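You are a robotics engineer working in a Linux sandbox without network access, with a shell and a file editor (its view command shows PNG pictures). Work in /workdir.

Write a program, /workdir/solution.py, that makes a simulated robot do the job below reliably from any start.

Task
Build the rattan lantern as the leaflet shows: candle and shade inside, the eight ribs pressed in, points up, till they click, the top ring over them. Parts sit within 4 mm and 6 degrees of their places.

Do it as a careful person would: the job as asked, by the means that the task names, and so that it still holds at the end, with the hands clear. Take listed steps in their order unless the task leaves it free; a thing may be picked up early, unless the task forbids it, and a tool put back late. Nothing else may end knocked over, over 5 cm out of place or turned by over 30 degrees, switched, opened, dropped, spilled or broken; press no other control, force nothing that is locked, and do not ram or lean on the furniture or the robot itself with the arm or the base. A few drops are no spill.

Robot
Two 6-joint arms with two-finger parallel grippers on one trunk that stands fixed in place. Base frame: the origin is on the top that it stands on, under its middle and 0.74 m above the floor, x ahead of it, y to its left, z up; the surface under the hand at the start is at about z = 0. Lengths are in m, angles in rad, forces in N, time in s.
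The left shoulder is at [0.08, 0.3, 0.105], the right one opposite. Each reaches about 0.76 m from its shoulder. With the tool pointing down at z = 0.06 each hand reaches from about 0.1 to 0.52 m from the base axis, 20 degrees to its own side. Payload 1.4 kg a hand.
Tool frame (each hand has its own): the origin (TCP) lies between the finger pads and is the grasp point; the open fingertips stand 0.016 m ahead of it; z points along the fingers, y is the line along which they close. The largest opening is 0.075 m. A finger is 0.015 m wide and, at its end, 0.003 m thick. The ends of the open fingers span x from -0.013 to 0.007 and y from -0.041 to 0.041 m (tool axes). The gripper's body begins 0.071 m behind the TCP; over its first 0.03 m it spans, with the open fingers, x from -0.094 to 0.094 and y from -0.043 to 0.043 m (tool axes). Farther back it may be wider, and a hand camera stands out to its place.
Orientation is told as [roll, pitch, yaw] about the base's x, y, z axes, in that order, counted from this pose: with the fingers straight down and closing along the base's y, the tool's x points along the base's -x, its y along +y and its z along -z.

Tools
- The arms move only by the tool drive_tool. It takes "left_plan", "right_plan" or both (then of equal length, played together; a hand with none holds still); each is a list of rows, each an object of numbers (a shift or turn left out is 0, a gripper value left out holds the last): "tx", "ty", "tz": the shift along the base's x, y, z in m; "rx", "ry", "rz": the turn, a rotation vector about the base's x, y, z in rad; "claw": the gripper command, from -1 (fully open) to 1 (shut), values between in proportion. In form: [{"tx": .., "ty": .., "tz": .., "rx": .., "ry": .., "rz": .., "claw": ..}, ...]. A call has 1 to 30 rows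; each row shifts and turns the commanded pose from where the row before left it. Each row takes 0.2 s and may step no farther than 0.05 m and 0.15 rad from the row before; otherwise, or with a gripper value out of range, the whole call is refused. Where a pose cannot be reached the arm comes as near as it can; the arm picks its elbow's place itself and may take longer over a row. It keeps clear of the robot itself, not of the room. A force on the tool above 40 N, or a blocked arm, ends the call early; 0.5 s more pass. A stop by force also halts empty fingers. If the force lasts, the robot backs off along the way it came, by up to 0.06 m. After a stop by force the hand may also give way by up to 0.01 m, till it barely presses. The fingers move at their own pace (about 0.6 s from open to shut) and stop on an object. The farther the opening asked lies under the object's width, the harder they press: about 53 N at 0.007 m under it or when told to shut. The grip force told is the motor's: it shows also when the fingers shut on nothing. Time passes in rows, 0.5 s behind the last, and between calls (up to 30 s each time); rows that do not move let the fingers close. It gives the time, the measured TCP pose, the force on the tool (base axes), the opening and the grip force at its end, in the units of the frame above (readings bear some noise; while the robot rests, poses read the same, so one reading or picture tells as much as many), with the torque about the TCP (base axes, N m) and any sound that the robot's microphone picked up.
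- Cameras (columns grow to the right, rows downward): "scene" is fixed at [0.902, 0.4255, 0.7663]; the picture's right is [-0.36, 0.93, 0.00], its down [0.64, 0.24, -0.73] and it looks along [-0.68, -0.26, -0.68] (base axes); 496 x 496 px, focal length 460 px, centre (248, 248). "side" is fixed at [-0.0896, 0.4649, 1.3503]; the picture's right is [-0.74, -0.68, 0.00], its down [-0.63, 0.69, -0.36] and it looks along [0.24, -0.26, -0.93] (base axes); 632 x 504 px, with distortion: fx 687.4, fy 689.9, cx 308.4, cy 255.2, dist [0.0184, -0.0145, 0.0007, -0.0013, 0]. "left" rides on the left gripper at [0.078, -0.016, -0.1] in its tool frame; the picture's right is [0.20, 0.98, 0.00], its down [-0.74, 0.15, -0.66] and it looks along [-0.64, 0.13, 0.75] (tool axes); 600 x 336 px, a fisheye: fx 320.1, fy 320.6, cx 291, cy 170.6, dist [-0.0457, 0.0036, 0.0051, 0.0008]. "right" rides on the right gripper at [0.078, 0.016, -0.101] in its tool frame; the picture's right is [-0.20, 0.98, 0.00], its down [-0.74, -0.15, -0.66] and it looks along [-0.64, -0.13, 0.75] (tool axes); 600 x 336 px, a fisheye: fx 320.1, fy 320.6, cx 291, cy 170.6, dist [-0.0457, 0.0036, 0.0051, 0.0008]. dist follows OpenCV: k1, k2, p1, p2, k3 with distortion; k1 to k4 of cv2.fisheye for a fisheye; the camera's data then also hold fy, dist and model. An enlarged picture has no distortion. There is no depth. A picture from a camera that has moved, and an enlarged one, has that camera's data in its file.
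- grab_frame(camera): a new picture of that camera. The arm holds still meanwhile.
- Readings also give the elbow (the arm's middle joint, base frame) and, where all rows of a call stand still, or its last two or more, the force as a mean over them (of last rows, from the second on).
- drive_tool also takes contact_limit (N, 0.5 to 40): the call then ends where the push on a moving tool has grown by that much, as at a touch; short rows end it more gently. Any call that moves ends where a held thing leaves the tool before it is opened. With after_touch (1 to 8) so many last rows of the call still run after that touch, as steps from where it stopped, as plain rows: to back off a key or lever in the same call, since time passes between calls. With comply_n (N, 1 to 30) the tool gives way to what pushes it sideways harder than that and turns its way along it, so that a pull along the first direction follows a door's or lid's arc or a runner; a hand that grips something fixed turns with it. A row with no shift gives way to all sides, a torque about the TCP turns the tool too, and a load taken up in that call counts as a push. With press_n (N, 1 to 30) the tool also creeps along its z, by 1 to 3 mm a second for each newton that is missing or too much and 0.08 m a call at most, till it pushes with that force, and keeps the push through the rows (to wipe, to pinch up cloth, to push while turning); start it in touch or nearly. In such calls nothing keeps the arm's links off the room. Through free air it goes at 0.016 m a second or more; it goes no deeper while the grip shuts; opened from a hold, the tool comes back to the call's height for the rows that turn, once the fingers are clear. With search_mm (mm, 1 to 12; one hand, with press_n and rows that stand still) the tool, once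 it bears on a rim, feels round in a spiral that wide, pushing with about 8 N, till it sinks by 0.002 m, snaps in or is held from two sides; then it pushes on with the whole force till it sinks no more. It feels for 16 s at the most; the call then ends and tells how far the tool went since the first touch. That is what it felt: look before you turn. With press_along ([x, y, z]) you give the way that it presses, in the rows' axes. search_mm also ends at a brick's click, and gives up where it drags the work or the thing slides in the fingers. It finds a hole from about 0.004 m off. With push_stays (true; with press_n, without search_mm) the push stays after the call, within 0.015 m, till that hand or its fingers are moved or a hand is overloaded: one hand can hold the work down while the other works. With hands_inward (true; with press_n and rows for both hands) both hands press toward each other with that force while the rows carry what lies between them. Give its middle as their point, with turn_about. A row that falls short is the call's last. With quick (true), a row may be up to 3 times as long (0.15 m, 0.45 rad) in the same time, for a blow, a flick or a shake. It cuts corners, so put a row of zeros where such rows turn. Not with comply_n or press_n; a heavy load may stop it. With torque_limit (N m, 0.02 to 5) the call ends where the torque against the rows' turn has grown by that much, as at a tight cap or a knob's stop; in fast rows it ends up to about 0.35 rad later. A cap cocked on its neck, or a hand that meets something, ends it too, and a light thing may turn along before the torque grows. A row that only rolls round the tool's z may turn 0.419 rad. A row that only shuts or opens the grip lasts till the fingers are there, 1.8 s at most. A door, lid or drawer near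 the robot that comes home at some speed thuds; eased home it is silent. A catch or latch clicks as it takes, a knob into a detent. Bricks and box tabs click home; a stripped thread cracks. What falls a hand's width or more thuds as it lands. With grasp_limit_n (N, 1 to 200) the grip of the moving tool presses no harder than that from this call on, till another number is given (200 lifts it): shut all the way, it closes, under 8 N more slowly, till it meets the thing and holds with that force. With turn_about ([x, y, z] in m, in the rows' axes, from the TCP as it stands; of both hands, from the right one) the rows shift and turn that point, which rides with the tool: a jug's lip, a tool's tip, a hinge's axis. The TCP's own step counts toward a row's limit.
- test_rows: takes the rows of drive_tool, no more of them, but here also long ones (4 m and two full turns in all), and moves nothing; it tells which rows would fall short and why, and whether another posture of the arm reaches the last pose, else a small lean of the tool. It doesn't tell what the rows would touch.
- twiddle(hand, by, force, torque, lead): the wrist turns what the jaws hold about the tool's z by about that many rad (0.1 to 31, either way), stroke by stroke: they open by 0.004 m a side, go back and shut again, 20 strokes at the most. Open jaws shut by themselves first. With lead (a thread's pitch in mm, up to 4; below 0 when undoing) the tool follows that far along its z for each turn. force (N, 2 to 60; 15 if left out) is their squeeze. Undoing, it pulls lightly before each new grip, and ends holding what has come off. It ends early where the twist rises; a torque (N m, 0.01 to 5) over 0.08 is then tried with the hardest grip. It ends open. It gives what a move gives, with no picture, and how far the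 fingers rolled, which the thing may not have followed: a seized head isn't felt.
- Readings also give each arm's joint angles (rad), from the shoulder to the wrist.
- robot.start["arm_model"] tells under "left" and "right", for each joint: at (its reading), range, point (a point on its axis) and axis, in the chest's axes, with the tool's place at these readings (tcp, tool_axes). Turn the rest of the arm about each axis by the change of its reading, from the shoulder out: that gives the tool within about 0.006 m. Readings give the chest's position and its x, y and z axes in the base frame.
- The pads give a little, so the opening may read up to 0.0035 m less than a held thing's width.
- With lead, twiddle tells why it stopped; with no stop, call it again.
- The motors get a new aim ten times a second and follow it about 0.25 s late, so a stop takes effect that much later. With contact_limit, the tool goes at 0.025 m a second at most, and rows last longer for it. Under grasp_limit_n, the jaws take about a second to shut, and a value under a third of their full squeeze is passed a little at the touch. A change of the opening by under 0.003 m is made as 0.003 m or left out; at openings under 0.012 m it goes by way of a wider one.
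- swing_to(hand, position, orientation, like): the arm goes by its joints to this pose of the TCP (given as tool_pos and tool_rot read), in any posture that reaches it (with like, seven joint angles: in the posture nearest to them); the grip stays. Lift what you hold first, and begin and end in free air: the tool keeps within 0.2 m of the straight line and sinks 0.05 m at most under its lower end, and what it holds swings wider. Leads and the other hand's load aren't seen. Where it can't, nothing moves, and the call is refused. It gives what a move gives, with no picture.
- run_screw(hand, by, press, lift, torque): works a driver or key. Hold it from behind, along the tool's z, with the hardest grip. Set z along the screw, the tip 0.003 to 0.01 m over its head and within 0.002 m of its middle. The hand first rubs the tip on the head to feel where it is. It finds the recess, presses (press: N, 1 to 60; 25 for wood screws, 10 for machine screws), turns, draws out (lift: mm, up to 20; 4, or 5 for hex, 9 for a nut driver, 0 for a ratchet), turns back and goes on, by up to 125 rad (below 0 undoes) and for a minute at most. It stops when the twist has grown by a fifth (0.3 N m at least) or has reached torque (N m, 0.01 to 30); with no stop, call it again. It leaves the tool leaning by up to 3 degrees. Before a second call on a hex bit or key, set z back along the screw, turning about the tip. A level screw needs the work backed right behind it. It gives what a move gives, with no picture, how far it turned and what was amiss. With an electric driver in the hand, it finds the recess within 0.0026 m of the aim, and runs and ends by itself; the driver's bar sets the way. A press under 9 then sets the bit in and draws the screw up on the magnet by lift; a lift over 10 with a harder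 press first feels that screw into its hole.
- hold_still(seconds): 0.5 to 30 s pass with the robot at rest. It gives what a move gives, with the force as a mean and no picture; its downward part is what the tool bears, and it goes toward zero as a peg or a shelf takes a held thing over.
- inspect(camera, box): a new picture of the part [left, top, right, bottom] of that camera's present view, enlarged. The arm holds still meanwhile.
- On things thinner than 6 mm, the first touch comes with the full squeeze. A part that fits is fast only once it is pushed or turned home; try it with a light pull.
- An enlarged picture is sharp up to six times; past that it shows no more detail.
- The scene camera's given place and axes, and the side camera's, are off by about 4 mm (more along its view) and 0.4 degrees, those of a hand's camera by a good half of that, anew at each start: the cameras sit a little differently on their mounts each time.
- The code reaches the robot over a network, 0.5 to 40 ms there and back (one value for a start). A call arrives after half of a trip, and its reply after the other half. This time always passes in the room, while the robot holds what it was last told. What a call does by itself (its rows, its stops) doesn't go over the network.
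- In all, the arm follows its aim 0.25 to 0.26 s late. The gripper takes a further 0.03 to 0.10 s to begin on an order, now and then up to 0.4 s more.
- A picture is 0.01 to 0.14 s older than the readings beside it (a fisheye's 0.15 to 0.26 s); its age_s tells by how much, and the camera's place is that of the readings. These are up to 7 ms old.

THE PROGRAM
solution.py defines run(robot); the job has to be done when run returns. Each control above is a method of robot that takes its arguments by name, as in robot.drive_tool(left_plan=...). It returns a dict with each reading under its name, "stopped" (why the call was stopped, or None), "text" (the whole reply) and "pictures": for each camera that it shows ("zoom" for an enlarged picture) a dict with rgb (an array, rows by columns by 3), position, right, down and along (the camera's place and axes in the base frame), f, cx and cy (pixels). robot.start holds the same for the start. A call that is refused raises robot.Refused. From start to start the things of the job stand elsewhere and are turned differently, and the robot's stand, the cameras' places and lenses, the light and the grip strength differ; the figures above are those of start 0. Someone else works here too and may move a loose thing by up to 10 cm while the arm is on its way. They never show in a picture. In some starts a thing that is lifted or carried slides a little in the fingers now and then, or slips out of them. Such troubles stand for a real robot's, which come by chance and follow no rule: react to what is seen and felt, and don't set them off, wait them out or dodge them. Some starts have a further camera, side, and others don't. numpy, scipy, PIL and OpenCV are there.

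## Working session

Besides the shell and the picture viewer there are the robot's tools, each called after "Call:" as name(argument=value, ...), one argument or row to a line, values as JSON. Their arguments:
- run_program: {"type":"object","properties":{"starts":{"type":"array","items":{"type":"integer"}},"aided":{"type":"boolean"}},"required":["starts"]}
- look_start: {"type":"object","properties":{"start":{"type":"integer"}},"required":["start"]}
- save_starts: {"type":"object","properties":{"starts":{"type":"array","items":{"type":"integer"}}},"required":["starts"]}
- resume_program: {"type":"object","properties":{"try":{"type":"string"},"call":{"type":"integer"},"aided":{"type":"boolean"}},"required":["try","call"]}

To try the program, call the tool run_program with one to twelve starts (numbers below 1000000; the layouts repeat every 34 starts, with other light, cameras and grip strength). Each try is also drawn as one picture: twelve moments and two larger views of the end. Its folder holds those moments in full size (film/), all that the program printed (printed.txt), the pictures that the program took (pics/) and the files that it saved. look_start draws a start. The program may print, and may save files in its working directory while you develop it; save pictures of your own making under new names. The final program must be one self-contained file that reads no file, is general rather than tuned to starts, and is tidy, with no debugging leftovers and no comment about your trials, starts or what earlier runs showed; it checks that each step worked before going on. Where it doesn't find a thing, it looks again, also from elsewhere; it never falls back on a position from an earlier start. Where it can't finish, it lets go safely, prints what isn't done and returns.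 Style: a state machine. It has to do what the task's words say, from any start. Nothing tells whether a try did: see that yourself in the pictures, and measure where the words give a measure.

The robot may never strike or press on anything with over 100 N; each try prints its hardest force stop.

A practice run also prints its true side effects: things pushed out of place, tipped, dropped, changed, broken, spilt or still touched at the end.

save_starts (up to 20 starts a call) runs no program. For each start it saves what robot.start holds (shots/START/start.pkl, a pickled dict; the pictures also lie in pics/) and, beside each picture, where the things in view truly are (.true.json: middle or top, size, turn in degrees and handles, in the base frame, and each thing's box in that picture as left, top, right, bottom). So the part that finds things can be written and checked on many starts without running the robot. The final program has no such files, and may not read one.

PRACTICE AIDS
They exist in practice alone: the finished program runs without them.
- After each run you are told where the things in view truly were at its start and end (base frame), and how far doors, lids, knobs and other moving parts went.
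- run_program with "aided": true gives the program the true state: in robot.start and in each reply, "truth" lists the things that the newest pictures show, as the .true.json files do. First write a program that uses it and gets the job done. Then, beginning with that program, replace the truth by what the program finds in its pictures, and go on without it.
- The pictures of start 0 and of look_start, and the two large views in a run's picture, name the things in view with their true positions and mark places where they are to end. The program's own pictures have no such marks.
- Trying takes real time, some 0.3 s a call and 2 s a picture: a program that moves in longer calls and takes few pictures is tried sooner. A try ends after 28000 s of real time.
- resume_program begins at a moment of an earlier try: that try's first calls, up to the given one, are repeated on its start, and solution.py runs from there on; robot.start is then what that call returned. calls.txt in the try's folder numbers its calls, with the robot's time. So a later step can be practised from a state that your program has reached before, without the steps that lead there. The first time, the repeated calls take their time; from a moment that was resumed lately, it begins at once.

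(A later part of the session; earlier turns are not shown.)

```bash
cd /workdir && cat src/g_job.py
```

```text
# ---------------------------------------------------------------- the job

PRESS_FORCES = (5, 10, 13, 16, 19, 23, 27)
MOST_SETBACKS = 11


class Job:
    """The state machine. Each state is a method that returns the next, or None at the end.

    begin, calibrate, survey, and then for each part: choose, approach, grasp, carry, align, insert,
    press (a rib), release, check; at last finish. A part that can't be seated as it lies goes from
    carry to lay_aside. A state that fails leads to recover, or to give_up if too many have failed
    since the last part went in.
    """

    def __init__(self, robot):
        self.rig = Rig(robot)
        self.sight = Sight(self.rig)
        self.plan = self.held = self.focus = None
        self.setbacks = self.clicks = 0
        self.mishaps = Trouble, robot.Refused, ValueError

    @property
    def world(self):
        return self.sight.world

    def run(self, state):
        while state is not None:
            try:
                state = state()
            except self.mishaps as mishap:
                state = self.setback(f"{state.__name__}: {mishap}", self.recover)

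    def setback(self, text, remedy):
        """Count a step that failed or went aside; give the remedy while there is still patience."""
        print(text)
        self.setbacks += 1
        return remedy if self.setbacks <= MOST_SETBACKS else self.give_up

    # What is in the hand

    def in_hand(self):
        """The held part as it should now be."""
        part = self.plan.part
        part.pose = self.plan.arm.hand @ self.held
        return part

    def hold(self, held):
        self.held = held
        self.plan.arm.load = NO_LOAD if held is None else self.plan.part.kind.balls(held)

    def grip_is_right(self):
        width = METHODS[self.plan.part.kind].width
        return max(width - 0.005, 0.001) < self.plan.arm.width < width + 0.006

    def check_grip(self):
        if not self.grip_is_right():
            raise Trouble(f"the {self.plan.part.kind.name} is not in the fingers")

    def is_holding(self):
        return self.held is not None and self.grip_is_right()

    def has_clicked(self):
        return bool(self.plan.seat) and self.plan.part.kind is RIB and self.rig.clicks > self.clicks

    def loosen(self, shift, tilt):
        """Allow that the held part may have shifted and swung about the fingers by so much."""
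        part = self.in_hand()
        play = spread_of(shift, shift, tilt, tilt * (part.kind is RING))
        part.doubt = part.doubt + carried_to(play, self.plan.arm.hand.p, part.pose.p)

    def hand_for(self, shift):
        return self.plan.goal.shifted(shift) @ self.held.inverse

    def working_space(self):
        """The arm at the first stop and at the goal."""
        plan = self.plan
        hand = plan.goal @ plan.grip
        shifts = plan.stops[0], 0.05 * UP, 0
        return [plan.arm.solid(hand.shifted(shift), plan.arm.load) for shift in shifts]

    def travel(self, goal, opening=None):
        """Take the working arm to the goal; the other makes way if need be."""
        arm, other = self.plan.arm, self.plan.arm.other
        space = [arm.solid(hand, arm.load) for hand in (arm.hand, goal)]
        crowded = other.clearance(other.hand, space[1:]) < 0.04
        if crowded or not arm.travel(goal, self.sight.obstacles(), opening):
            self.sight.park(other, space)
            if not arm.travel(goal, self.sight.obstacles(), opening):
                raise Trouble(f"the {arm.side} arm has no free way")

    def home_in(self, stand_off, first=False):
        """Look at the part to be taken, and keep at this stand-off from it till the looks agree."""
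        plan, part = self.plan, self.plan.part
        for look in range(3):
            if self.sight.refind(plan.arm, part, first and not look) < 0.006:
                return
            plan.arm.move(part.pose @ plan.grip @ stand_off)
        raise Trouble(f"the {part.kind.name}'s place is unsure")

    def slip_off_edge(self, hand):
        """For a rib that lies beside the board, with a finger standing on its edge: go further out,
        and close till that finger has rolled the rib off and dropped. Give the hand's new goal."""
        arm, across = self.plan.arm, unit(hand.R[:, 1] * [1, 1, 0])
        hand = hand.shifted(0.008 * across * np.sign(across @ (hand.p - self.world.base.p)))
        for height in 0.016, 0:
            arm.move(hand.shifted(height * UP), step=0.005, touching=True)
        arm.grip(METHODS[RIB].width + 0.005)
        return hand

    def miss(self, stop, sure):
        """Measure the held part: how far it is from a stop sideways, and how far it is turned."""
        plan, part = self.plan, self.in_hand()
        fit = self.sight.measure(part, plan.seat, plan.arm.other, self.working_space(), sure)
        self.check_grip()
        if fit is None:
            raise Trouble(f"the {part.kind.name} in the hand is not made out")
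        part.doubt = fit.doubt
        self.hold(plan.arm.hand.inverse @ fit.pose)
        gap = fit.pose.gap(plan.goal.shifted(stop))
        return norm(gap[:2]), norm(gap[3:])

    def come_down_to(self, stop):
        """Reach a stop from above, so that the joints' play lies as it will further down."""
        self.plan.arm.move(self.hand_for(stop + 0.005 * UP), self.hand_for(stop), step=0.008)
        self.loosen(0.0005, 0.003)

    def descend(self, beside):
        """Lower the held part stage by stage, mending the aim anew where it pushes a rib out of its
        click; tell whether it got down."""
        plan = self.plan
        for height in METHODS[plan.part.kind].stages:
            for _ in range(3):
                plan.arm.move(self.hand_for(beside + height * UP), step=0.004, touching=height < 0.006)
                if (self.in_hand().pose.p - plan.goal.p)[2] > max(height, 0) + 0.004:
                    return False
                if self.rig.clicks >= self.clicks:
                    break
        return True

    def let_go(self, doubt):
        """Leave the part, which should be at its goal, and draw the fingers off upward."""
        arm, part = self.plan.arm, self.plan.part
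        part.pose, part.doubt = self.plan.goal, doubt
        self.world.loose.append(part)
        self.hold(None)
        arm.grip(min(METHODS[part.kind].width + 0.016, OPEN_WIDTH))
        raised = arm.hand.shifted(np.outer([0.06, 0.05, 0.04, 0.03], UP))
        arm.move(raised[np.argmax(arm.linkage.inverse(raised)[1] > [0.05, 0.05, 0.05, -9])], step=0.015)

    def put_down(self):
        self.plan.arm.move(self.hand_for(0.01 * UP), self.hand_for(-0.001 * UP), step=0.008, touching=True)
        self.let_go(spread_of(0.005, 0.001, 0.05, self.plan.part.kind.spin / 3))

    def back_out(self, seats):
        """Raise the held part to its first stop; plan anew for the first of these seats that will do."""
        plan, arm = self.plan, self.plan.arm
        height = (self.in_hand().pose.p - plan.goal.p)[2]
        if height < plan.stops[0][2]:
            arm.move(arm.hand.shifted((plan.stops[0][2] - height) * UP), step=0.01)
        self.loosen(0.003, 0.05)
        plans = (replan(self.world, arm, plan.part, self.held.inverse, seat) for seat in seats)
        self.plan = next(filter(None, plans), plan)

    # States

    def begin(self):
        """Lift the hands out of whatever stands round them, and find the base."""
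        for arm in self.rig.arms.values():
            arm.rise()
        if self.world is None:
            self.sight.find_base()
        return self.calibrate

    def calibrate(self):
        self.sight.calibrate()
        return self.survey

    def survey(self):
        self.sight.survey(self.focus, self.world.open_seats[0].kind)
        return self.choose

    def choose(self):
        """Pick the next seat in the leaflet's order, a part for it and a way to get it there."""
        world = self.world
        if not world.open_seats:
            return self.finish
        kind = world.open_seats[0].kind
        parts = those(kind, world.loose)
        if not parts:
            return self.survey
        in_the_way = Drum(world.base, BASE_RADIUS + 0.04, -1, 1)
        parts = [part for part in parts if in_the_way.distance(part.middle) < 0] or parts
        if kind is RIB and not those(RIB, world.built) and not self.setbacks:
            rank_seats(world, self.rig)
        seats = those(kind, world.open_seats)
        seat = max(seats, key=lambda seat: any(enters(part, seat) for part in parts))
        parts = [part for part in parts if enters(part, seat)] or parts
        planner = Planner(world, self.rig, parts, seat, self.setbacks / 2)
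        self.plan = planner.direct(parts) or planner.indirect()
        if self.plan is None:
            self.focus = parts[0].middle * [1, 1, 0]
            world.loose.remove(parts[0])
            raise Trouble(f"no arm can take the {kind.name} as it seems to lie")
        self.focus, self.clicks = self.plan.part.middle * [1, 1, 0], self.rig.clicks
        return self.approach

    def approach(self):
        """Look whether the part is still there, and go before it."""
        plan, arm, part = self.plan, self.plan.arm, self.plan.part
        hand = part.pose @ plan.grip
        self.world.tried.append(hand)
        space = [arm.solid(one) for one in (hand, lifted(part.pose, hand, plan.lift))]
        if arm.other.clearance(arm.other.hand, space) < 0.04:
            self.sight.park(arm.other, space)
        seen = self.sight.face(arm, part, (hand @ APPROACH @ arm.chain.mount).p)
        if seen:
            self.sight.refind(arm, part, first=True)
        self.travel(part.pose @ plan.grip @ APPROACH, METHODS[part.kind].opening)
        self.sight.glance(part)
        self.home_in(APPROACH, first=not seen)
        return self.grasp

    def grasp(self):
        """Go round the part, seeing on the way that it is still there; take it and lift it."""
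        plan, arm, part = self.plan, self.plan.arm, self.plan.part
        arm.move(part.pose @ plan.grip @ APPROACH, part.pose @ plan.grip @ NEAR)
        self.home_in(NEAR)
        hand = part.pose @ plan.grip
        arm.move(hand, step=0.01, touching=True)
        if self.sight.refind(arm, part) > 0.008:
            raise Trouble(f"the {part.kind.name} has shifted")
        if part.kind is RIB and part.pose.tilt > 1 and arm.hand.p[2] - hand.p[2] > 0.005:
            hand = self.slip_off_edge(hand)
        self.world.loose.remove(part)
        taken = arm.hand.inverse @ part.pose
        arm.grip(0)
        self.check_grip()
        self.hold(taken.shifted((plan.grip.inverse.p - taken.p) * LEFT))
        if part.kind is RIB and plan.seat and enters(part, plan.seat) and self.setbacks % 3:
            pose = self.in_hand().pose
            plan.goal = Pose(pose.p + (plan.goal.p - pose.p) * UP, pose.R)
            return self.press
        part.doubt = spread_of()
        self.loosen(0.003, 0.05)
        arm.move(lifted(part.pose, hand, 0.03), lifted(part.pose, hand, plan.lift), step=0.015)
        return self.carry

    def carry(self):
        """Bring the part to its first stop, and the other arm's camera to where it can watch."""
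        self.check_grip()
        self.travel(self.hand_for(self.plan.stops[0]))
        self.check_grip()
        if self.plan.seat is None:
            return self.lay_aside
        self.sight.post(self.plan.arm.other, self.plan.seat, self.working_space())
        return self.align

    def align(self):
        """Go by the stops to just over the seat, mending the aim by what the cameras see."""
        plan, slack = self.plan, METHODS[self.plan.part.kind].slack
        for k, stop in enumerate(plan.stops):
            last = k == len(plan.stops) - 1
            for attempt in range(4):
                if k or attempt:
                    self.come_down_to(stop)
                off, turned = self.miss(stop, slack / 2 if last else 0.0015)
                if off < (slack if last else 0.012) and turned < (0.025 if last else 0.12):
                    break
        return self.insert

    def insert(self):
        """Lower the part into its guide; if it stands on the edge, lift it and line it up anew."""
        plan, kind = self.plan, self.plan.part.kind
        method = METHODS[kind]
        for attempt in range(8):
            if self.descend((attempt > 1) * 0.8 * method.slack * heading(2.4 * attempt)):
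                return self.press if kind is RIB else self.release
            self.come_down_to(plan.stops[-1])
            self.loosen(0.001, 0.03)
            for _ in range(3):
                if self.miss(plan.stops[-1], method.slack / 2)[0] < method.slack:
                    break
                self.come_down_to(plan.stops[-1])
        raise Trouble(f"the {kind.name} does not go in")

    def press(self):
        """Push the rib home, no harder than it needs to click."""
        self.plan.arm.press(self.hand_for(0), PRESS_FORCES, self.has_clicked)
        return self.release

    def release(self):
        self.let_go(spread_of(0.002, 0.002, 0.02, 0.02 * (self.plan.part.kind is RING)))
        if not self.has_clicked():
            self.sight.park(self.plan.arm)
        return self.check

    def check(self):
        """A part is built in once it has clicked (a rib), or is seen to sit in its place, the hand gone."""
        plan, part, world = self.plan, self.plan.part, self.world
        if not self.has_clicked():
            fit = self.sight.measure(part, plan.seat, plan.arm.other, [], 0.0012)
            if fit is None:
                raise Trouble(f"the {part.kind.name} is not seen in its place")
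            part.pose, part.doubt = fit.pose, fit.doubt
            off = part.middle - plan.seat.middle
            if norm(off) > 0.0035 or off[2] > METHODS[part.kind].proud or part.pose.tilt > rad(4):
                text = f"check: the {part.kind.name} is {norm(off) * 1000:.0f} mm off"
                return self.setback(text, self.choose)
        world.loose = [other for other in world.loose if other is not part]
        world.built.append(plan.seat if part.kind is RIB else part)
        world.open_seats.remove(plan.seat)
        self.setbacks, self.clicks = 0, self.rig.clicks
        return self.choose

    def lay_aside(self):
        self.put_down()
        return self.setback(f"The {self.plan.part.kind.name} is laid down, to be taken anew.", self.choose)

    def recover(self):
        """With a part in hand try again or lay it aside; without, clear the view and look round."""
        if self.plan is not None and self.has_clicked():
            return self.check if self.held is None else self.release
        if self.is_holding():
            self.back_out([self.plan.seat, None] if self.setbacks % 3 else [None])
            return self.carry
        if self.plan is not None:
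            self.focus = self.plan.arm.hand.p * [1, 1, 0]
            self.hold(None)
            self.plan.arm.grip(max(self.plan.arm.width, METHODS[self.plan.part.kind].opening))
        for arm in self.rig.arms.values():
            arm.rise()
        if not self.sight.calibrated:
            return self.begin
        for arm in self.rig.arms.values():
            self.sight.park(arm)
        return self.survey

    def finish(self):
        for arm in self.rig.arms.values():
            self.sight.park(arm)
        print(f"All parts are in their places; {self.rig.clicks} of {len(HOLES)} ribs were heard to click.")

    def give_up(self):
        """Put down what is held, take the hands away and tell what is left to do."""
        if self.is_holding() and not self.has_clicked():
            with suppress(*self.mishaps):
                self.back_out([None])
                self.travel(self.hand_for(self.plan.stops[0]))
                self.put_down()
        if self.held is not None:
            with suppress(*self.mishaps):
                self.plan.arm.touch_down()
                self.let_go(spread_of())
        for arm in self.rig.arms.values():
            with suppress(*self.mishaps):
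                arm.rise()
                self.sight.park(arm)
        left = [seat.kind.name for seat in self.world.open_seats] if self.world else ["all of it"]
        print("Not done:", ", ".join(left) or "drawing the hands back")


def run(robot):
    job = Job(robot)
    job.run(job.begin)
```

```bash
cd /workdir && cat src/e_plan.py; cat dev/hook.py; cat dev/brief.py
```

```text
# ---------------------------------------------------------------- what is where, and how to move it

@dataclass(eq=False)
class Part:
    kind: Kind
    pose: Pose
    doubt: np.ndarray = None

    def solid(self, margin=0.0):
        return self.kind.solid(self.pose, margin)

    @property
    def middle(self):
        return self.kind.middle(self.pose)


def those(kind, parts):
    return [part for part in parts if part.kind is kind]


@dataclass
class Method:
    """How a kind is handled.

    grips are hand poses in the part's frame; each may be spun round the part's axis. Their costs
    count for seating the part, and are infinite for those that only serve to move it elsewhere.
    The part rests at the height seat over the base's underside and meets its guide at mouth over
    that. It comes there by the stops (outward, upward), lined up at the last to within slack, and
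    is lowered by the stages, which are heights over its seat. It may end so proud of it.
    """
    grips: Pose
    costs: np.ndarray
    spins: int
    width: float
    opening: float
    seat: float
    mouth: float
    stops: tuple
    slack: float
    stages: tuple = (0.009, -0.003)
    proud: float = 0.0025


ACROSS = (-65, -90, -115, 65, 90, 115)


def grips_round(lean, short, height):
    """Grips across a round body, leaning from its axis, with the TCP so far short of the axis."""
    return Pose(np.outer(height, UP) - np.outer(short * np.sign(lean), AHEAD), tool_axes(0, rad(lean)))


def candle_method():
    lean, short, height = np.array(
        [(a, 0, 0.036) for a in range(-60, 76, 15)]
        + [(a, 0.008, h) for a in ACROSS for h in (0.014, 0.029, 0.044)]).T
    return Method(grips_round(lean, short, height), np.where(short, np.inf, 0.5 * (rad(lean) - 0.3) ** 2),
                  spins=36, width=2 * CANDLE_RADIUS, opening=0.066, seat=BASE_HEIGHT, mouth=0.0075,
                  stops=((0, 0.03), (0, 0.012)), slack=0.001)


def shade_method():
    lean, side, over = grid(rad(np.array([0, 10, 20, 30, 40, 50, 60, 68])), [-1, 1], [0, np.pi])
    height = SHADE_HEIGHT / 2 - np.where(lean < 1, 0.008, 0.003)
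    grips = Pose(np.outer(side, SHADE_RIM * LEFT) + np.outer(height, UP), tool_axes(0, lean))
    return Method(Pose(SHADE_HEIGHT / 2 * UP, about(AHEAD, over)) @ grips,
                  np.where(over, np.inf, 3 * (lean - 0.45) ** 2),
                  spins=24, width=2 * SHADE_WIRE + 0.001, opening=0.042, seat=BASE_HEIGHT, mouth=0.0075,
                  stops=((0, FLAME_TOP + 0.018), (0, 0.025), (0, 0.013)), slack=0.0015)


def rib_method():
    """A rib that lies can only be taken with the fingers' very ends."""
    neck = RIB_LENGTH - 0.013
    lean, short, height = np.array(
        [(a, 0.003, neck) for a in range(10, 70, 7)] + [(a, 0.011, neck) for a in (55, 65, 80)]
        + [(a, 0.011, h) for a in ACROSS for h in (0.02, 0.07, 0.12)]).T
    return Method(grips_round(lean, short, height),
                  np.where(height == neck, (rad(lean) - 0.7) ** 2 + 100 * short, np.inf),
                  spins=36, width=0.012, opening=0.032, seat=BASE_HEIGHT - HOLE_DEPTH, mouth=HOLE_DEPTH,
                  stops=((0.022, HOLE_DEPTH + 0.025), (0, HOLE_DEPTH + 0.004)), slack=0.001,
                  stages=(HOLE_DEPTH + 0.0015, 0.005), proud=0.001)


def ring_method():
    lean, side, spin = grid(rad(np.arange(10, 51, 10)), [-1, 1], rad(np.array([0, 15, 30])))
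    tips = 0.016 * np.cos(lean) + 0.007 * np.sin(lean)
    places = np.outer(side, (RING_RADIUS + RING_BORE) / 2 * LEFT) + np.outer(tips + 0.002, UP)
    stand_out = RIB_LENGTH - HOLE_DEPTH - SHADE_HEIGHT
    return Method(Pose(np.zeros(3), about(UP, spin)) @ Pose(places, tool_axes(0, lean)),
                  2 * (lean - 0.35) ** 2,
                  spins=8, width=RING_RADIUS - RING_BORE, opening=0.058, seat=BASE_HEIGHT + SHADE_HEIGHT,
                  mouth=stand_out, stops=((0, stand_out + 0.02), (0, stand_out + 0.005)), slack=0.0012,
                  stages=(0.031, 0.025, 0.019, 0.013, 0.007, 0.0005))


METHODS = {CANDLE: candle_method(), SHADE: shade_method(), RIB: rib_method(), RING: ring_method()}
TABLE = Block(Pose(np.zeros(3)), [-1, -2, -1], [2, 2, BOARD])
POST = Drum(Pose(np.zeros(3)), 0.055, 0, 0.5)
BACKDROP = 0.165
UNSEEN = Block(Pose(np.zeros(3)), [0.13, -2, -1], [2, 2, 0.165])


class World:
    """The base, the parts that are built in, those that lie about, and what stands round them.

    tried lists the hand poses with which a part was to be taken; a second try had better differ.
    """

    def __init__(self, base):
        self.base, self.built, self.loose, self.racks, self.tried = base, [], [], [], []
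        self.open_seats = [Part(kind, base @ Pose(place + method.seat * UP))
                           for kind, method in METHODS.items()
                           for place in (HOLES if kind is RIB else np.zeros((1, 3)))]
        self.board = base.p + lattice(np.linspace(-0.1, 0.14, 12), np.linspace(-0.38, 0.38, 30), [0])

    def backdrop(self, shift=0.0):
        """The space behind the board, where the leaflet stands."""
        front = Pose(self.base.p + BACKDROP * AHEAD + shift, about(LEFT, 0.45))
        return Block(front, [0, -0.45, 0], [0.4, 0.45, 0.28])

    def screens(self, but=None, margin=0.0):
        """The solids that can hide something."""
        parts = [Part(BASE, self.base)] + self.built + self.loose
        return [part.solid(margin) for part in parts if part is not but] + self.racks

    def obstacles(self, but=None, leeway=0.0):
        """All that the arms keep clear of; that includes the space behind the board and beside it."""
        flames = [Drum(part.pose, 0.006, 0, FLAME_TOP)
                  for part in those(CANDLE, self.built + self.loose) if part is not but]
        collar = Drum(self.base, COLLAR_OUTER, 0, BASE_HEIGHT + 0.008)
        sides = [Block(Pose(self.base.p), [0.03, y, -1], [1, y + 0.6, 0.14]) for y in (-1.06, 0.46)]
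        return self.screens(but) + flames + sides + [collar, POST, self.backdrop(leeway * AHEAD)]

    def twins(self, kind, but=None):
        return [part.solid(0.002) for part in those(kind, self.built + self.loose) if part is not but]

    def missing(self, kind):
        return len(those(kind, self.open_seats)) - len(those(kind, self.loose))

    def racks_under(self, parts):
        """Ribs that stand on the board stand in a rack, which runs on to the next of them."""
        feet = np.array([rib.pose.p * [1, 1, 0] for rib in those(RIB, parts)
                         if rib.pose.tilt < 0.3 and norm(rib.pose.p - self.base.p) > BASE_RADIUS])
        rows = [sorted(feet - foot, key=norm)[:2][-1] for foot in feet]
        return [Block(Pose(foot, about(UP, bearing(row))), [-0.03, -0.016, 0], [0.03, 0.016, 0.035])
                for foot, row in zip(feet, rows)]

    def note_racks(self):
        self.racks += [new for new in self.racks_under(self.loose)
                       if all(norm(rack.pose.p - new.pose.p) > 0.02 for rack in self.racks)]

    def shape(self, pose, eye):
        """The outline of the lantern as far as it is built, for a base at this pose."""
        edges = base_shape(pose, eye)
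        for rib in those(RIB, self.built):
            edges += rib_waist(pose @ self.base.inverse @ rib.pose, eye)
        return edges

    def stops(self, seat):
        """The shifts from a seat to the stops on the way to it."""
        out = unit((seat.pose.p - self.base.p) * [1, 1, 0])
        return [outward * out + upward * UP for outward, upward in METHODS[seat.kind].stops]

    def wish_for(self, seat, unlike=()):
        """The view that is needed to line a part up with its seat, with the base for reference."""
        kind, low = seat.kind, METHODS[seat.kind].mouth + 0.002
        points = kind.rims(seat.pose, (low, low + (0.045 if kind is RIB else kind.height)))
        base = self.base.at(1.15 * HOLES + (BASE_HEIGHT + 0.001) * UP)
        return Wish(points, 0.25 + kind.radius, 45, unlike, base, self.twins(kind))

    def free_places(self, part, arm):
        """Poses near this arm in which the part could rest on the board, clear of everything else."""
        kind, random = part.kind, arm.rig.random
        places = self.base.p + random.uniform([-0.08, -0.3, 0], [0.1, 0.34, 0], (8000, 3))
        places = places[np.argsort(norm(places - arm.foot, axis=1) > 0.52, kind="stable")[:4000]]
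        count = len(places)
        lying = random.random(count) < max(0.9 * (part.pose.tilt > 1), {RIB: 1, CANDLE: 0.3}.get(kind, 0))
        axes = about(heading(random.uniform(-np.pi, np.pi, count)), lying * np.pi / 2)
        middles = places + np.outer(np.where(lying, kind.radius, kind.height / 2), UP)
        poses = Pose(middles, axes) @ Pose(-kind.height / 2 * UP)
        balls = kind.balls(Pose(np.zeros(3)))
        gaps = nearest(self.obstacles(part), poses.at(balls[:, :3])) - balls[:, 3]
        return [poses[k] for k in np.flatnonzero(gaps.min(-1) > 0.025)[:60]]


@dataclass
class Plan:
    """Take the part with this grip, lift it so far, and bring it to the goal by these shifts."""
    cost: float
    arm: Arm
    part: Part
    grip: Pose
    lift: float
    goal: Pose = None
    stops: list = None
    seat: Part = None


APPROACH, NEAR = Pose([0, 0, -0.075]), Pose([0, 0, -0.03])
LIFTS = (0.12, 0.08, 0.05)
ASIDE = [0.05 * UP]


def spun(part, pose, grips):
    """Each grip spun round the part's axis; for a pose that lies, counted from straight above."""
    count = METHODS[part.kind].spins
    angles = bearing(pose.R[2]) * (pose.tilt > 1) + np.arange(count) * 2 * np.pi / count
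    return Pose(np.zeros(3), about(UP, angles)) @ grips[:, None]


def lifted(pose, hands, height):
    """A standing part is drawn out along its axis."""
    return hands.shifted(height * (pose.z if pose.tilt < 0.35 else UP))


def strain(arm, passes, solids, width, floor):
    """How awkward it is for the arm to go through these arrays of hand poses; inf where it can't."""
    angles, room = zip(*map(arm.linkage.inverse, passes))
    room = np.min(room, axis=0)
    q, able = angles[0], room > 0.1
    cost = 0.08 / np.maximum(room, 0.1) + 0.6 * (q[..., 4] - np.pi / 2) ** 2 + 0.1 * q[..., 5] ** 2
    gap = np.full(cost.shape, 0.02)
    for hands in passes:
        if able.any():
            centres, radii = arm.balls(hands[able], width)
            height = centres[..., 2] - radii - floor
            fingers = np.s_[..., len(LINK_RADII):len(LINK_RADII) + 2 * len(FINGER)]
            height[fingers] += 0.0135
            gaps = arm.clearance(hands[able], solids, width) * (height.min(-1) > 0.012)
            gap[able] = np.minimum(gap[able], gaps)
            able &= gap > 0.001
    return np.where(able, cost + 3 * (1 - gap / 0.02) ** 2, np.inf)


def pickings(world, arm, part, grips):
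    """For each grip, the cost, the spun grip and the lift of the best way to take the part.

    Where a part has rolled behind the board, a finger may go there too.
    """
    method, grips = METHODS[part.kind], spun(part, part.pose, grips)
    hands = part.pose @ grips
    rims = part.kind.rims(part.pose)
    floor = min(BOARD, rims[:, 2].min())
    solids = world.obstacles(part, max(0, rims[:, 0].max() + 0.018 - world.base.p[0] - BACKDROP))
    reached = [arm.linkage.inverse(lifted(part.pose, hands, height))[1] > 0.15 for height in LIFTS]
    lift = np.select(reached, LIFTS, LIFTS[-1])
    passes = [hands, hands @ APPROACH, lifted(part.pose, hands, lift[..., None])]
    cost = strain(arm, passes, solids, method.opening, floor) + 4 * (LIFTS[0] - lift)
    for old in world.tried:
        cost += 2 * np.exp(-(norm(hands.p - old.p, axis=-1) / 0.02) ** 2
                           - (norm(hands.R - old.R, axis=(-2, -1)) / 0.5) ** 2)
    best = np.arange(len(cost)), cost.argmin(1)
    return cost[best], grips[best], lift[best]


def placings(world, arm, part, grips, goal, stops):
    """For each grip, the cost and the hand pose of the best way to put the part down at the goal."""
    method = METHODS[part.kind]
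    hands = goal @ spun(part, goal, grips)
    passes = [hands, hands.shifted(stops[0]), hands.shifted(0.035 * UP)]
    cost = strain(arm, passes, world.obstacles(part), method.width + 0.012, BOARD)
    best = np.arange(len(cost)), cost.argmin(1)
    return cost[best], hands[best]


def enters(part, seat):
    """Whether a part stands in the guide of this seat."""
    off = part.pose.p - seat.pose.p
    return norm(off[:2]) < 0.008 and off[2] < METHODS[part.kind].mouth and part.pose.tilt < 0.2


def blindness(world, arm, seat, hand, grips):
    """For each grip, a cost if neither the other arm's camera nor the arm's own could watch the seat."""
    wish, worker, watcher = world.wish_for(seat), arm.solid(hand), arm.other
    hands, missed = watcher.vantages(wish, world.screens() + [worker])
    free = watcher.clearance(hands[:360], world.obstacles() + [TABLE, worker], 0) > 0.035
    hidden = np.r_[missed[:360][free], [1] * 3][:3].mean()
    foot = (grips @ arm.chain.mount).inverse.p
    lens = arm.rig.lenses[arm.side]
    sheltered = hidden_by(world.screens(), wish.needed, (hand @ arm.chain.mount).p).mean()
    return 5 * hidden * np.where(lens.inside(lens.project(foot), 10), 0.3 + 0.7 * sheltered, 1)


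def cheapest(plans):
    return min((plan for plan in plans if np.isfinite(plan.cost)), key=lambda plan: plan.cost, default=None)


class Planner:
    """Plans for one seat. The more chance, the more its plans differ from time to time."""

    def __init__(self, world, rig, parts, seat, chance):
        self.world, self.rig, self.parts, self.seat, self.chance = world, rig, parts, seat, chance
        method = METHODS[seat.kind]
        fit = np.isfinite(method.costs)
        self.grips, self.stops, self.seatings = method.grips[fit], world.stops(seat), {}
        for arm in rig.arms.values():
            cost, hands = placings(world, arm, parts[0], self.grips, seat.pose, self.stops)
            if np.isfinite(cost).any():
                if seat.kind is RIB:
                    cost = cost + blindness(world, arm, seat, hands[cost.argmin()], self.grips)
                self.seatings[arm] = cost + method.costs[fit], hands

    def join(self, arm, part, taking, putting, *target):
        (first, grips, lifts), (second, hands) = taking, putting
        cost = first + second + self.chance * self.rig.random.random(len(first))
        k = cost.argmin()
        return Plan(cost[k], arm, part, grips[k], lifts[k], hands[k] @ grips[k].inverse, *target)

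    def direct(self, parts):
        """The best way to bring one of these parts straight to the seat, or None."""
        return cheapest(self.join(arm, part, pickings(self.world, arm, part, self.grips), putting,
                                  self.stops, self.seat)
                        for arm, putting in self.seatings.items() for part in parts)

    def indirect(self):
        """The best way to lay a part down elsewhere so that it can be seated from there, or None."""
        plans = []
        for part, arm in product(self.parts[:2], self.rig.arms.values()):
            cost, grips, lifts = pickings(self.world, arm, part, METHODS[part.kind].grips)
            best = np.argsort(cost)[:min(np.isfinite(cost).sum(), 8)]
            for place in self.world.free_places(part, arm) if len(best) else []:
                putting = placings(self.world, arm, part, grips[best], place, ASIDE)
                plans.append(self.join(arm, part, (cost[best], grips[best], lifts[best]), putting, ASIDE))
                if np.isfinite(plans[-1].cost):
                    plans[-1].cost += self.prospect(part, place)
        return cheapest(plans)

    def prospect(self, part, place):
        """The cost of seating the part if it lay at this place."""
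        pose, part.pose = part.pose, place
        plan = self.direct([part])
        part.pose = pose
        return 20 if plan is None else plan.cost


def rank_seats(world, rig):
    """Put those of the ribs' seats first that would be much harder to fill with the others filled."""
    seats, ribs = those(RIB, world.open_seats), those(RIB, world.loose)
    grips = METHODS[RIB].grips[np.isfinite(METHODS[RIB].costs)]
    supply = {arm: np.mean([min(pickings(world, arm, rib, grips)[0].min(), 5) for rib in ribs])
              for arm in rig.arms.values()}

    def effort(seat, filled):
        later = copy(world)
        later.built = world.built + [other for other in filled if other is not seat]
        seatings = Planner(later, rig, ribs, seat, 0).seatings
        return min([cost.min() + supply[arm] for arm, (cost, _) in seatings.items()] + [20])

    foot = min(supply, key=supply.get).foot
    world.open_seats[:len(seats)] = sorted(
        seats, key=lambda seat: effort(seat, []) - effort(seat, seats) - 3 * norm(seat.pose.p - foot))


def replan(world, arm, part, grip, seat):
    """A way to put down a part that is held with this grip: at the seat, or with None anywhere free."""
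    stops, plans = world.stops(seat) if seat else ASIDE, []
    for place in [seat.pose] if seat else world.free_places(part, arm):
        cost, hands = placings(world, arm, part, grip[None], place, stops)
        goal = hands[0] @ grip.inverse
        plans.append(Plan(cost[0] + 2 * place.tilt, arm, part, grip, 0, goal, stops, seat))
    return cheapest(plans)



# ================= dev hooks
import pickle,sys,types,time,os,traceback
_T0=time.time(); _LOG=open('log.txt','w'); _N=[0]; _TAG=['']; _OPT=dict(STOP=None,NOSIDE=False,RESUME=None,VIEWS=False)
exec(open('/workdir/dev/opt.py').read())
def L(*a): print(f'[{time.time()-_T0:4.0f} c{_N[0]}]',*a,file=_LOG,flush=True)
def mm(x): return np.round(np.asarray(x)*1e3,1).tolist()
class Counting:
    def __init__(s,robot): s.r=robot; s.start=robot.start; s.Refused=robot.Refused
    def __getattr__(s,k):
        f=getattr(s.r,k)
        def g(**kw):
            _N[0]+=1; r=f(**kw)
            if k!='drive_tool' and r.get('heard'): L('   !! x',r.get('heard'),k)
            if k!='drive_tool' and _N[0]<4: L('keys',list(r))
            if k=='drive_tool':
                sd='left' if 'left_plan' in kw else 'right'; s.last=r
                if r.get('heard') or r['stopped'] or 'out of reach' in r['text']: L('   !!',sd,r.get('heard'),r['stopped'],r[sd+'_force'],r['text'][r['text'].find('_elbow'):][:900] if r['stopped'] or 'out of reach' in r['text'] else '')
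            return r
        return g
def _mod():
    m=sys.modules.setdefault('<run_path>',types.ModuleType('<run_path>')); m.__dict__.update({k:v for k,v in globals().items() if isinstance(v,(type,types.FunctionType))})
class _P(pickle.Pickler):
    def persistent_id(s,o): return o.name if isinstance(o,Kind) else None
class _U(pickle.Unpickler):
    def persistent_load(s,n): return globals()[n.upper()]
def _keep(job,name):
    _mod(); r=job.rig.robot; job.rig.robot=None
    _P(open(f'st_{_N[0]}_{name}.pkl','wb')).dump((job,_N[0],name)); job.rig.robot=r
_K=[0]
def _draw(fit,k):
    v=fit.views[k]; im=v.rgb.copy()
    for t in fit.traces():
        if t.index==k:
            for u in t.uv: cv2.circle(im,tuple(int(a) for a in np.round(u*8)),10,(0,255,255),-1,cv2.LINE_AA,3)
    cv2.putText(im,f'{v.name} {fit.seen[k]:.0f}/{fit.expected[k]}',(3,im.shape[0]-8),0,.7,(255,255,0),2)
    return im
_fi=Fit.__init__
def _fit(s,views,shape,pose,doubt,*a,**k):
    _fi(s,views,shape,pose,doubt,*a,**k); _K[0]+=1; nm=shape.__name__.replace('_shape','')
    if not doubt.any(): d=carried=views[0].pose.gap(s.poses()[1]); txt=f'eye {mm(norm(d[:3]))} {mm(norm(d[3:]))}'
    else: txt=f'at {mm(s.pose.p)} d {mm(s.pose.p-pose.p)} tilt {np.round(np.degrees(s.pose.z[:2]),1).tolist()} sd {mm(np.sqrt(s.doubt.diagonal()[:4]))}'
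    L(f'   f{_K[0]} {nm} {s.support:.2f}',' '.join(f'{v.name[:2]}{int(a)}/{int(b)}' for v,a,b in zip(views,s.seen,s.expected) if b or len(views)<5),txt)
    if len(views)<=5:
        for k in range(len(views)): cv2.imwrite(f'f{_K[0]:03d}_{nm}_{k}.jpg',_draw(s,k)[...,::-1],[1,80])
Fit.__init__=_fit
def _wrap(cls,name,before=None,after=None):
    f=getattr(cls,name)
    def g(s,*a,**k):
        if before: before(s,*a,**k)
        r=f(s,*a,**k)
        if after: after(s,r,*a,**k)
        return r
    g.__name__=name; setattr(cls,name,g)
class _Stop(BaseException): pass
def _state(name):
    def b(s):
        L('STATE',name,s.plan.part.kind.name+' '+s.plan.arm.side+f' w{mm(s.plan.arm.width)}' if s.plan and name!='choose' else '')
        if name in('choose','survey','carry','align','insert'): _keep(s,name)
        if _OPT['STOP'] and _OPT['STOP'](s,name): raise _Stop()
    return b
for _n in 'begin calibrate survey choose approach grasp carry align insert press release check lay_aside recover finish give_up'.split(): _wrap(Job,_n,_state(_n))
_wrap(Job,'choose',None,lambda s,r: s.plan and r==s.approach and L(f'  plan c{s.plan.cost:.1f} {s.plan.arm.side} part {mm(s.plan.part.pose.p)} lean {180-np.degrees(s.plan.grip.tilt):.0f} lift {s.plan.lift} goal {mm(s.plan.goal.p-s.world.base.p)} seat {s.plan.seat is not None} q',np.degrees(s.plan.arm.linkage.inverse(s.plan.goal@s.plan.grip)[0]).round().tolist()))
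def _rel(job,v): return mm(v@about(UP,bearing(job.plan.goal.p-job.plan.arm.foot)))
_wrap(Job,'miss',None,lambda s,r,stop,sure: L('  miss rtz',_rel(s,s.plan.part.pose.p-s.plan.goal.p-stop),'turn',round(np.degrees(r[1]),1)))
_JOB=[None]
def _mv(s,r,*goals,**k):
    j=_JOB[0]; ex=f' part rtz {_rel(j,(s.hand@j.held).p-j.plan.goal.p)}' if j.held is not None and k.get('touching') else ''
    L(f'   mv {s.side[0]} err',mm(s.hand.p-goals[-1].p),'lag',mm(s.lag),'F',r[s.side+'_force'],ex)
_wrap(Arm,'move',None,_mv)
_wrap(Arm,'travel',None,lambda s,r,goal,*a,**k: L(f'   tr {s.side[0]} {r} to',mm(goal.p),'err',mm(s.hand.p-goal.p)))
_wrap(Volume,'candidates',None,lambda s,r,*a,**k: L('   cand',s.kind.name,[(round(float(m),2),np.round(p.p*1e3).astype(int).tolist(),round(np.degrees(p.tilt))) for m,p in r[:11 if s.kind is RIB else 4]]))
def _sv(s,views,parts):
    if _OPT['VIEWS'] and len(views)>2:
        import copy; _mod(); vs=[copy.copy(v) for v in views]
        for v in vs: v.log=None; v.__dict__.pop('clear',None)
        _P(open(f'views_{_N[0]}.pkl','wb')).dump((vs,s.world))
        if _OPT['VIEWS']=='stop': raise _Stop()
_wrap(Sight,'confirm',_sv)
_wrap(Sight,'refind',None,lambda s,r,arm,part,first=False: L('  refind',first,mm(r)))
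_print=print
def print(*a,**k):
    _print(*a,**k)
    if 'file' not in k: L('PRINT',*a)
def run(robot):
    robot=Counting(robot)
    if _OPT['NOSIDE']: robot.start['pictures'].pop('side',None)
    if _OPT['RESUME']:
        _mod(); job,_N[0],name=_U(open(_OPT['RESUME'],'rb')).load(); job.rig.robot=robot
    else: job,name=Job(robot),'begin'
    _JOB[0]=job
    try: job.run(getattr(job,name))
    except _Stop: print('stopped')
    except Exception: print(traceback.format_exc()[-900:])
    print(f'{time.time()-_T0:.0f} s, {_N[0]} calls')

_wrap(Sight,'settle_base',lambda s: L('base before',mm(s.world.base.p),np.degrees(bearing(s.world.base.R[:,0])).round(2),mm(np.sqrt(s.base_doubt.diagonal()))),lambda s,r: L('base after',mm(s.world.base.p),np.degrees(bearing(s.world.base.R[:,0])).round(2)))
_run0=run
def run(robot):
    _run0(robot); import resource; L('RSS',resource.getrusage(0).ru_maxrss//1024)
_rt=Kind.rightness
def _rightness(s,fit):
    r=_rt(s,fit)
    if s.mark and fit.pose.tilt>1: L(f'   rightness {r:.2f} own {fit.boldness(s.mark):.2f}')
    return r
Kind.rightness=_rightness
_wrap(Job,'slip_off_edge',None,lambda s,r,h: L('  edge err',mm(s.plan.arm.hand.p-r.p),mm(s.plan.arm.width)))
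import sys,re
for d in sys.argv[1:]:
    print('==',d); cur=''
    for l in open(d+'/log.txt'):
        m=re.match(r'\[ *(\d+) c(\d+)\] +(.*)',l)
        if not m: continue
        t,c,x=m.groups()
        if x.startswith('plan'):
            print(cur); g=re.match(r'plan (c\S+) (\w)\w+ part (\[.*?\]) lean (\d+) lift (\S+) goal \[(.*?), (.*?),.*seat (\w)',x).groups()
            import math; cur=f'c{c} {g[0]} {g[1]} ln{g[3]} h{math.degrees(math.atan2(float(g[6]),float(g[5]))):.0f}{"" if g[7]=="T" else " ASIDE"}'
        elif x.startswith('STATE approach'): cur+=' '+x.split()[2]
        elif x.startswith('miss'): cur+=' m'+','.join(x.split('[')[1].split(']')[0].split(', ')[:2])
        elif x.startswith('refind'): cur+=' r%.0f'%float(x.split()[2])
        elif x.startswith('STATE insert'): cur+=' INS'
        elif x.startswith('STATE survey'): cur+=' SURVEY'
        elif x.startswith('!!'): cur+=' <'+x[3:].split('[')[0].replace(' None','').split(' ',1)[1][:40].strip()+' '+x.split(']')[0].split(',')[-1].strip()+'>'
        elif x.startswith('PRINT'): cur+=f' **c{c} '+x[6:70]+'**'
    print(cur)
```

```bash
cd /workdir && ls runs/033_start150 | head -80; cat runs/033_start150/printed.txt | tail -40; tail -30 runs/033_start150/calls.txt
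```

```text
calls.txt
f001_base_0.jpg
f002_ring_0.jpg
f003_base_0.jpg
f004_base_0.jpg
f005_base_0.jpg
f006_base_0.jpg
f007_base_0.jpg
f008_base_0.jpg
f009_base_0.jpg
f010_base_0.jpg
f011_base_0.jpg
f012_base_0.jpg
f013_candle_0.jpg
f013_candle_1.jpg
f013_candle_2.jpg
f013_candle_3.jpg
f013_candle_4.jpg
f014_candle_0.jpg
f014_candle_1.jpg
f014_candle_2.jpg
f014_candle_3.jpg
f014_candle_4.jpg
f015_shade_0.jpg
f015_shade_1.jpg
f015_shade_2.jpg
f015_shade_3.jpg
f015_shade_4.jpg
f016_shade_0.jpg
f016_shade_1.jpg
f016_shade_2.jpg
f016_shade_3.jpg
f016_shade_4.jpg
f017_rib_0.jpg
f017_rib_1.jpg
f017_rib_2.jpg
f017_rib_3.jpg
f017_rib_4.jpg
f018_rib_0.jpg
f018_rib_1.jpg
f018_rib_2.jpg
f018_rib_3.jpg
f018_rib_4.jpg
f019_rib_0.jpg
f019_rib_1.jpg
f019_rib_2.jpg
f019_rib_3.jpg
f019_rib_4.jpg
f020_rib_0.jpg
f020_rib_1.jpg
f020_rib_2.jpg
f020_rib_3.jpg
f020_rib_4.jpg
f021_rib_0.jpg
f021_rib_1.jpg
f021_rib_2.jpg
f021_rib_3.jpg
f021_rib_4.jpg
f022_rib_0.jpg
f022_rib_1.jpg
f022_rib_2.jpg
f022_rib_3.jpg
f022_rib_4.jpg
f023_rib_0.jpg
f023_rib_1.jpg
f023_rib_2.jpg
f023_rib_3.jpg
f023_rib_4.jpg
f024_rib_0.jpg
f024_rib_1.jpg
f024_rib_2.jpg
f024_rib_3.jpg
f024_rib_4.jpg
f025_ring_0.jpg
f025_ring_1.jpg
f025_ring_2.jpg
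f025_ring_3.jpg
f025_ring_4.jpg
f026_ring_0.jpg
f026_ring_1.jpg
DROP candle carry 4 10 [-20.0, 83.0, 98.0]
carry: dropped
DROP rib carry 16 22 [127.0, 16.0, 149.0]
carry: dropped
DROP rib carry 21 21 [-58.0, 57.0, 47.0]
carry: dropped
DROP rib carry 7 11 [-30.0, -140.0, 82.0]
carry: dropped
The rib is laid down, to be taken anew.
carry: the left arm has no free way
DROP rib carry 30 38 [29.0, -8.0, 271.0]
carry: dropped
The rib is laid down, to be taken anew.
DROP rib carry 26 33 [43.0, 163.0, 131.0]
carry: dropped
choose: no arm can take the rib as it seems to lie
choose: no arm can take the rib as it seems to lie
survey: the left arm stopped: out of reach
recover: the left arm stopped: out of reach
recover: the left arm stopped: out of reach
recover: the left arm stopped: out of reach
recover: the left arm stopped: out of reach
recover: the left arm stopped: out of reach
recover: the left arm stopped: out of reach
recover: the left arm stopped: out of reach
recover: the left arm stopped: out of reach
recover: the left arm stopped: out of reach
Not done: rib, ring
1104 s, 679 calls
650 1138.2 s grab_frame
651 1144.8 s drive_tool
652 1146.0 s drive_tool
653 1150.5 s drive_tool
654 1150.5 s grab_frame
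655 1155.1 s drive_tool
656 1155.1 s grab_frame
657 1155.1 s grab_frame
658 1162.7 s drive_tool
659 1163.8 s drive_tool
660 1167.4 s drive_tool
661 1167.4 s grab_frame
662 1174.0 s drive_tool
663 1178.0 s drive_tool
664 1178.0 s grab_frame
665 1185.3 s drive_tool
666 1188.8 s drive_tool
667 1188.8 s grab_frame
668 1193.2 s drive_tool
669 1194.5 s drive_tool
670 1195.4 s drive_tool
671 1196.7 s drive_tool
672 1197.5 s drive_tool
673 1198.4 s drive_tool
674 1199.2 s drive_tool
675 1200.0 s drive_tool
676 1200.9 s drive_tool
677 1201.7 s drive_tool
678 1202.6 s drive_tool
679 1203.7 s drive_tool
```

```bash
cd /workdir && grep -v '^\[.*\]    f[0-9]' runs/033_start150/log.txt | tail -62 | cut -c1-900 | head -48
```

```text
[1101 c675]    !! left None None [-0.1, -0.2, 0.9] _elbow: [0.0879, 0.3241, 0.3628]
left hand out of reach, approached as far as the arm can: row 1 (row 1: the arm would meet the robot's body; short by 0.012 m and 0.017 rad)
right_tool_pos: [0.2586, -0.4085, 0.2769]
right_tool_rot: [0.07, -0.614, -0.585]
right_force: [-0.1, -0.9, 0.2]
right_torque: [-0.01, 0.0, 0.02]
right_grip_width: 0.0031
right_grip_force: 0.0
right_joint angles: [-0.541, -0.389, 0.0, 1.569, 1.346, 1.525, 0.037]
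right_elbow: [-0.009, -0.259, 0.3488]
left joints allow a turn about the tool's z of: [0.0, -0.175]
chest position: [0.0001, 0.0001, 0.1048]
chest axes: [[1.0, 0.0, 0.0], [0.0, 1.0, 0.0], [0.0, 0.0, 1.0]]
[1101 c675] PRINT recover: the left arm stopped: out of reach
[1101 c675] STATE recover 
[1102 c676]    !! left None None [-0.1, 0.0, 1.3] _elbow: [0.0879, 0.3241, 0.3628]
left hand out of reach, approached as far as the arm can: row 1 (row 1: the arm would meet the robot's body; short by 0.013 m and 0.035 rad)
right_tool_pos: [0.2586, -0.4085, 0.2769]
right_tool_rot: [0.07, -0.614, -0.585]
right_force: [0.4, 0.8, -0.4]
right_torque: [-0.02, 0.01, -0.02]
right_grip_width: 0.0031
right_grip_force: 0.1
right_joint angles: [-0.541, -0.389, 0.0, 1.569, 1.346, 1.525, 0.037]
right_elbow: [-0.009, -0.259, 0.3488]
left joints allow a turn about the tool's z of: [0.0, -0.175]
chest position: [0.0001, 0.0001, 0.1048]
chest axes: [[1.0, 0.0, 0.0], [0.0, 1.0, 0.0], [0.0, 0.0, 1.0]]
[1102 c676] PRINT recover: the left arm stopped: out of reach
[1102 c676] STATE recover 
[1102 c677]    !! left None None [0.3, 0.0, 0.4] _elbow: [0.0879, 0.3241, 0.3628]
left hand out of reach, approached as far as the arm can: row 1 (row 1: the arm would meet the robot's body; short by 0.012 m and 0.017 rad)
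right_tool_pos: [0.2586, -0.4085, 0.2769]
right_tool_rot: [0.07, -0.614, -0.585]
right_force: [0.0, 0.0, 0.2]
right_torque: [-0.01, 0.02, 0.01]
right_grip_width: 0.0031
right_grip_force: 0.2
right_joint angles: [-0.541, -0.389, 0.0, 1.569, 1.346, 1.525, 0.037]
right_elbow: [-0.009, -0.259, 0.3488]
left joints allow a turn about the tool's z of: [0.0, -0.175]
chest position: [0.0001, 0.0001, 0.1048]
chest axes: [[1.0, 0.0, 0.0], [0.0, 1.0, 0.0], [0.0, 0.0, 1.0]]
[1102 c677] PRINT recover: the left arm stopped: out of reach
[1102 c677] STATE give_up 
[1103 c678]    !! left None None [0.6, -0.2, 0.6] _elbow: [0.0879, 0.3241, 0.3628]
left hand out of reach, approached as far as the arm can: row 1 (row 1: the arm would meet the robot's body; short by 0.01 m and 0.017 rad)
right_tool_pos: [0.2586, -0.4085, 0.2769]
```

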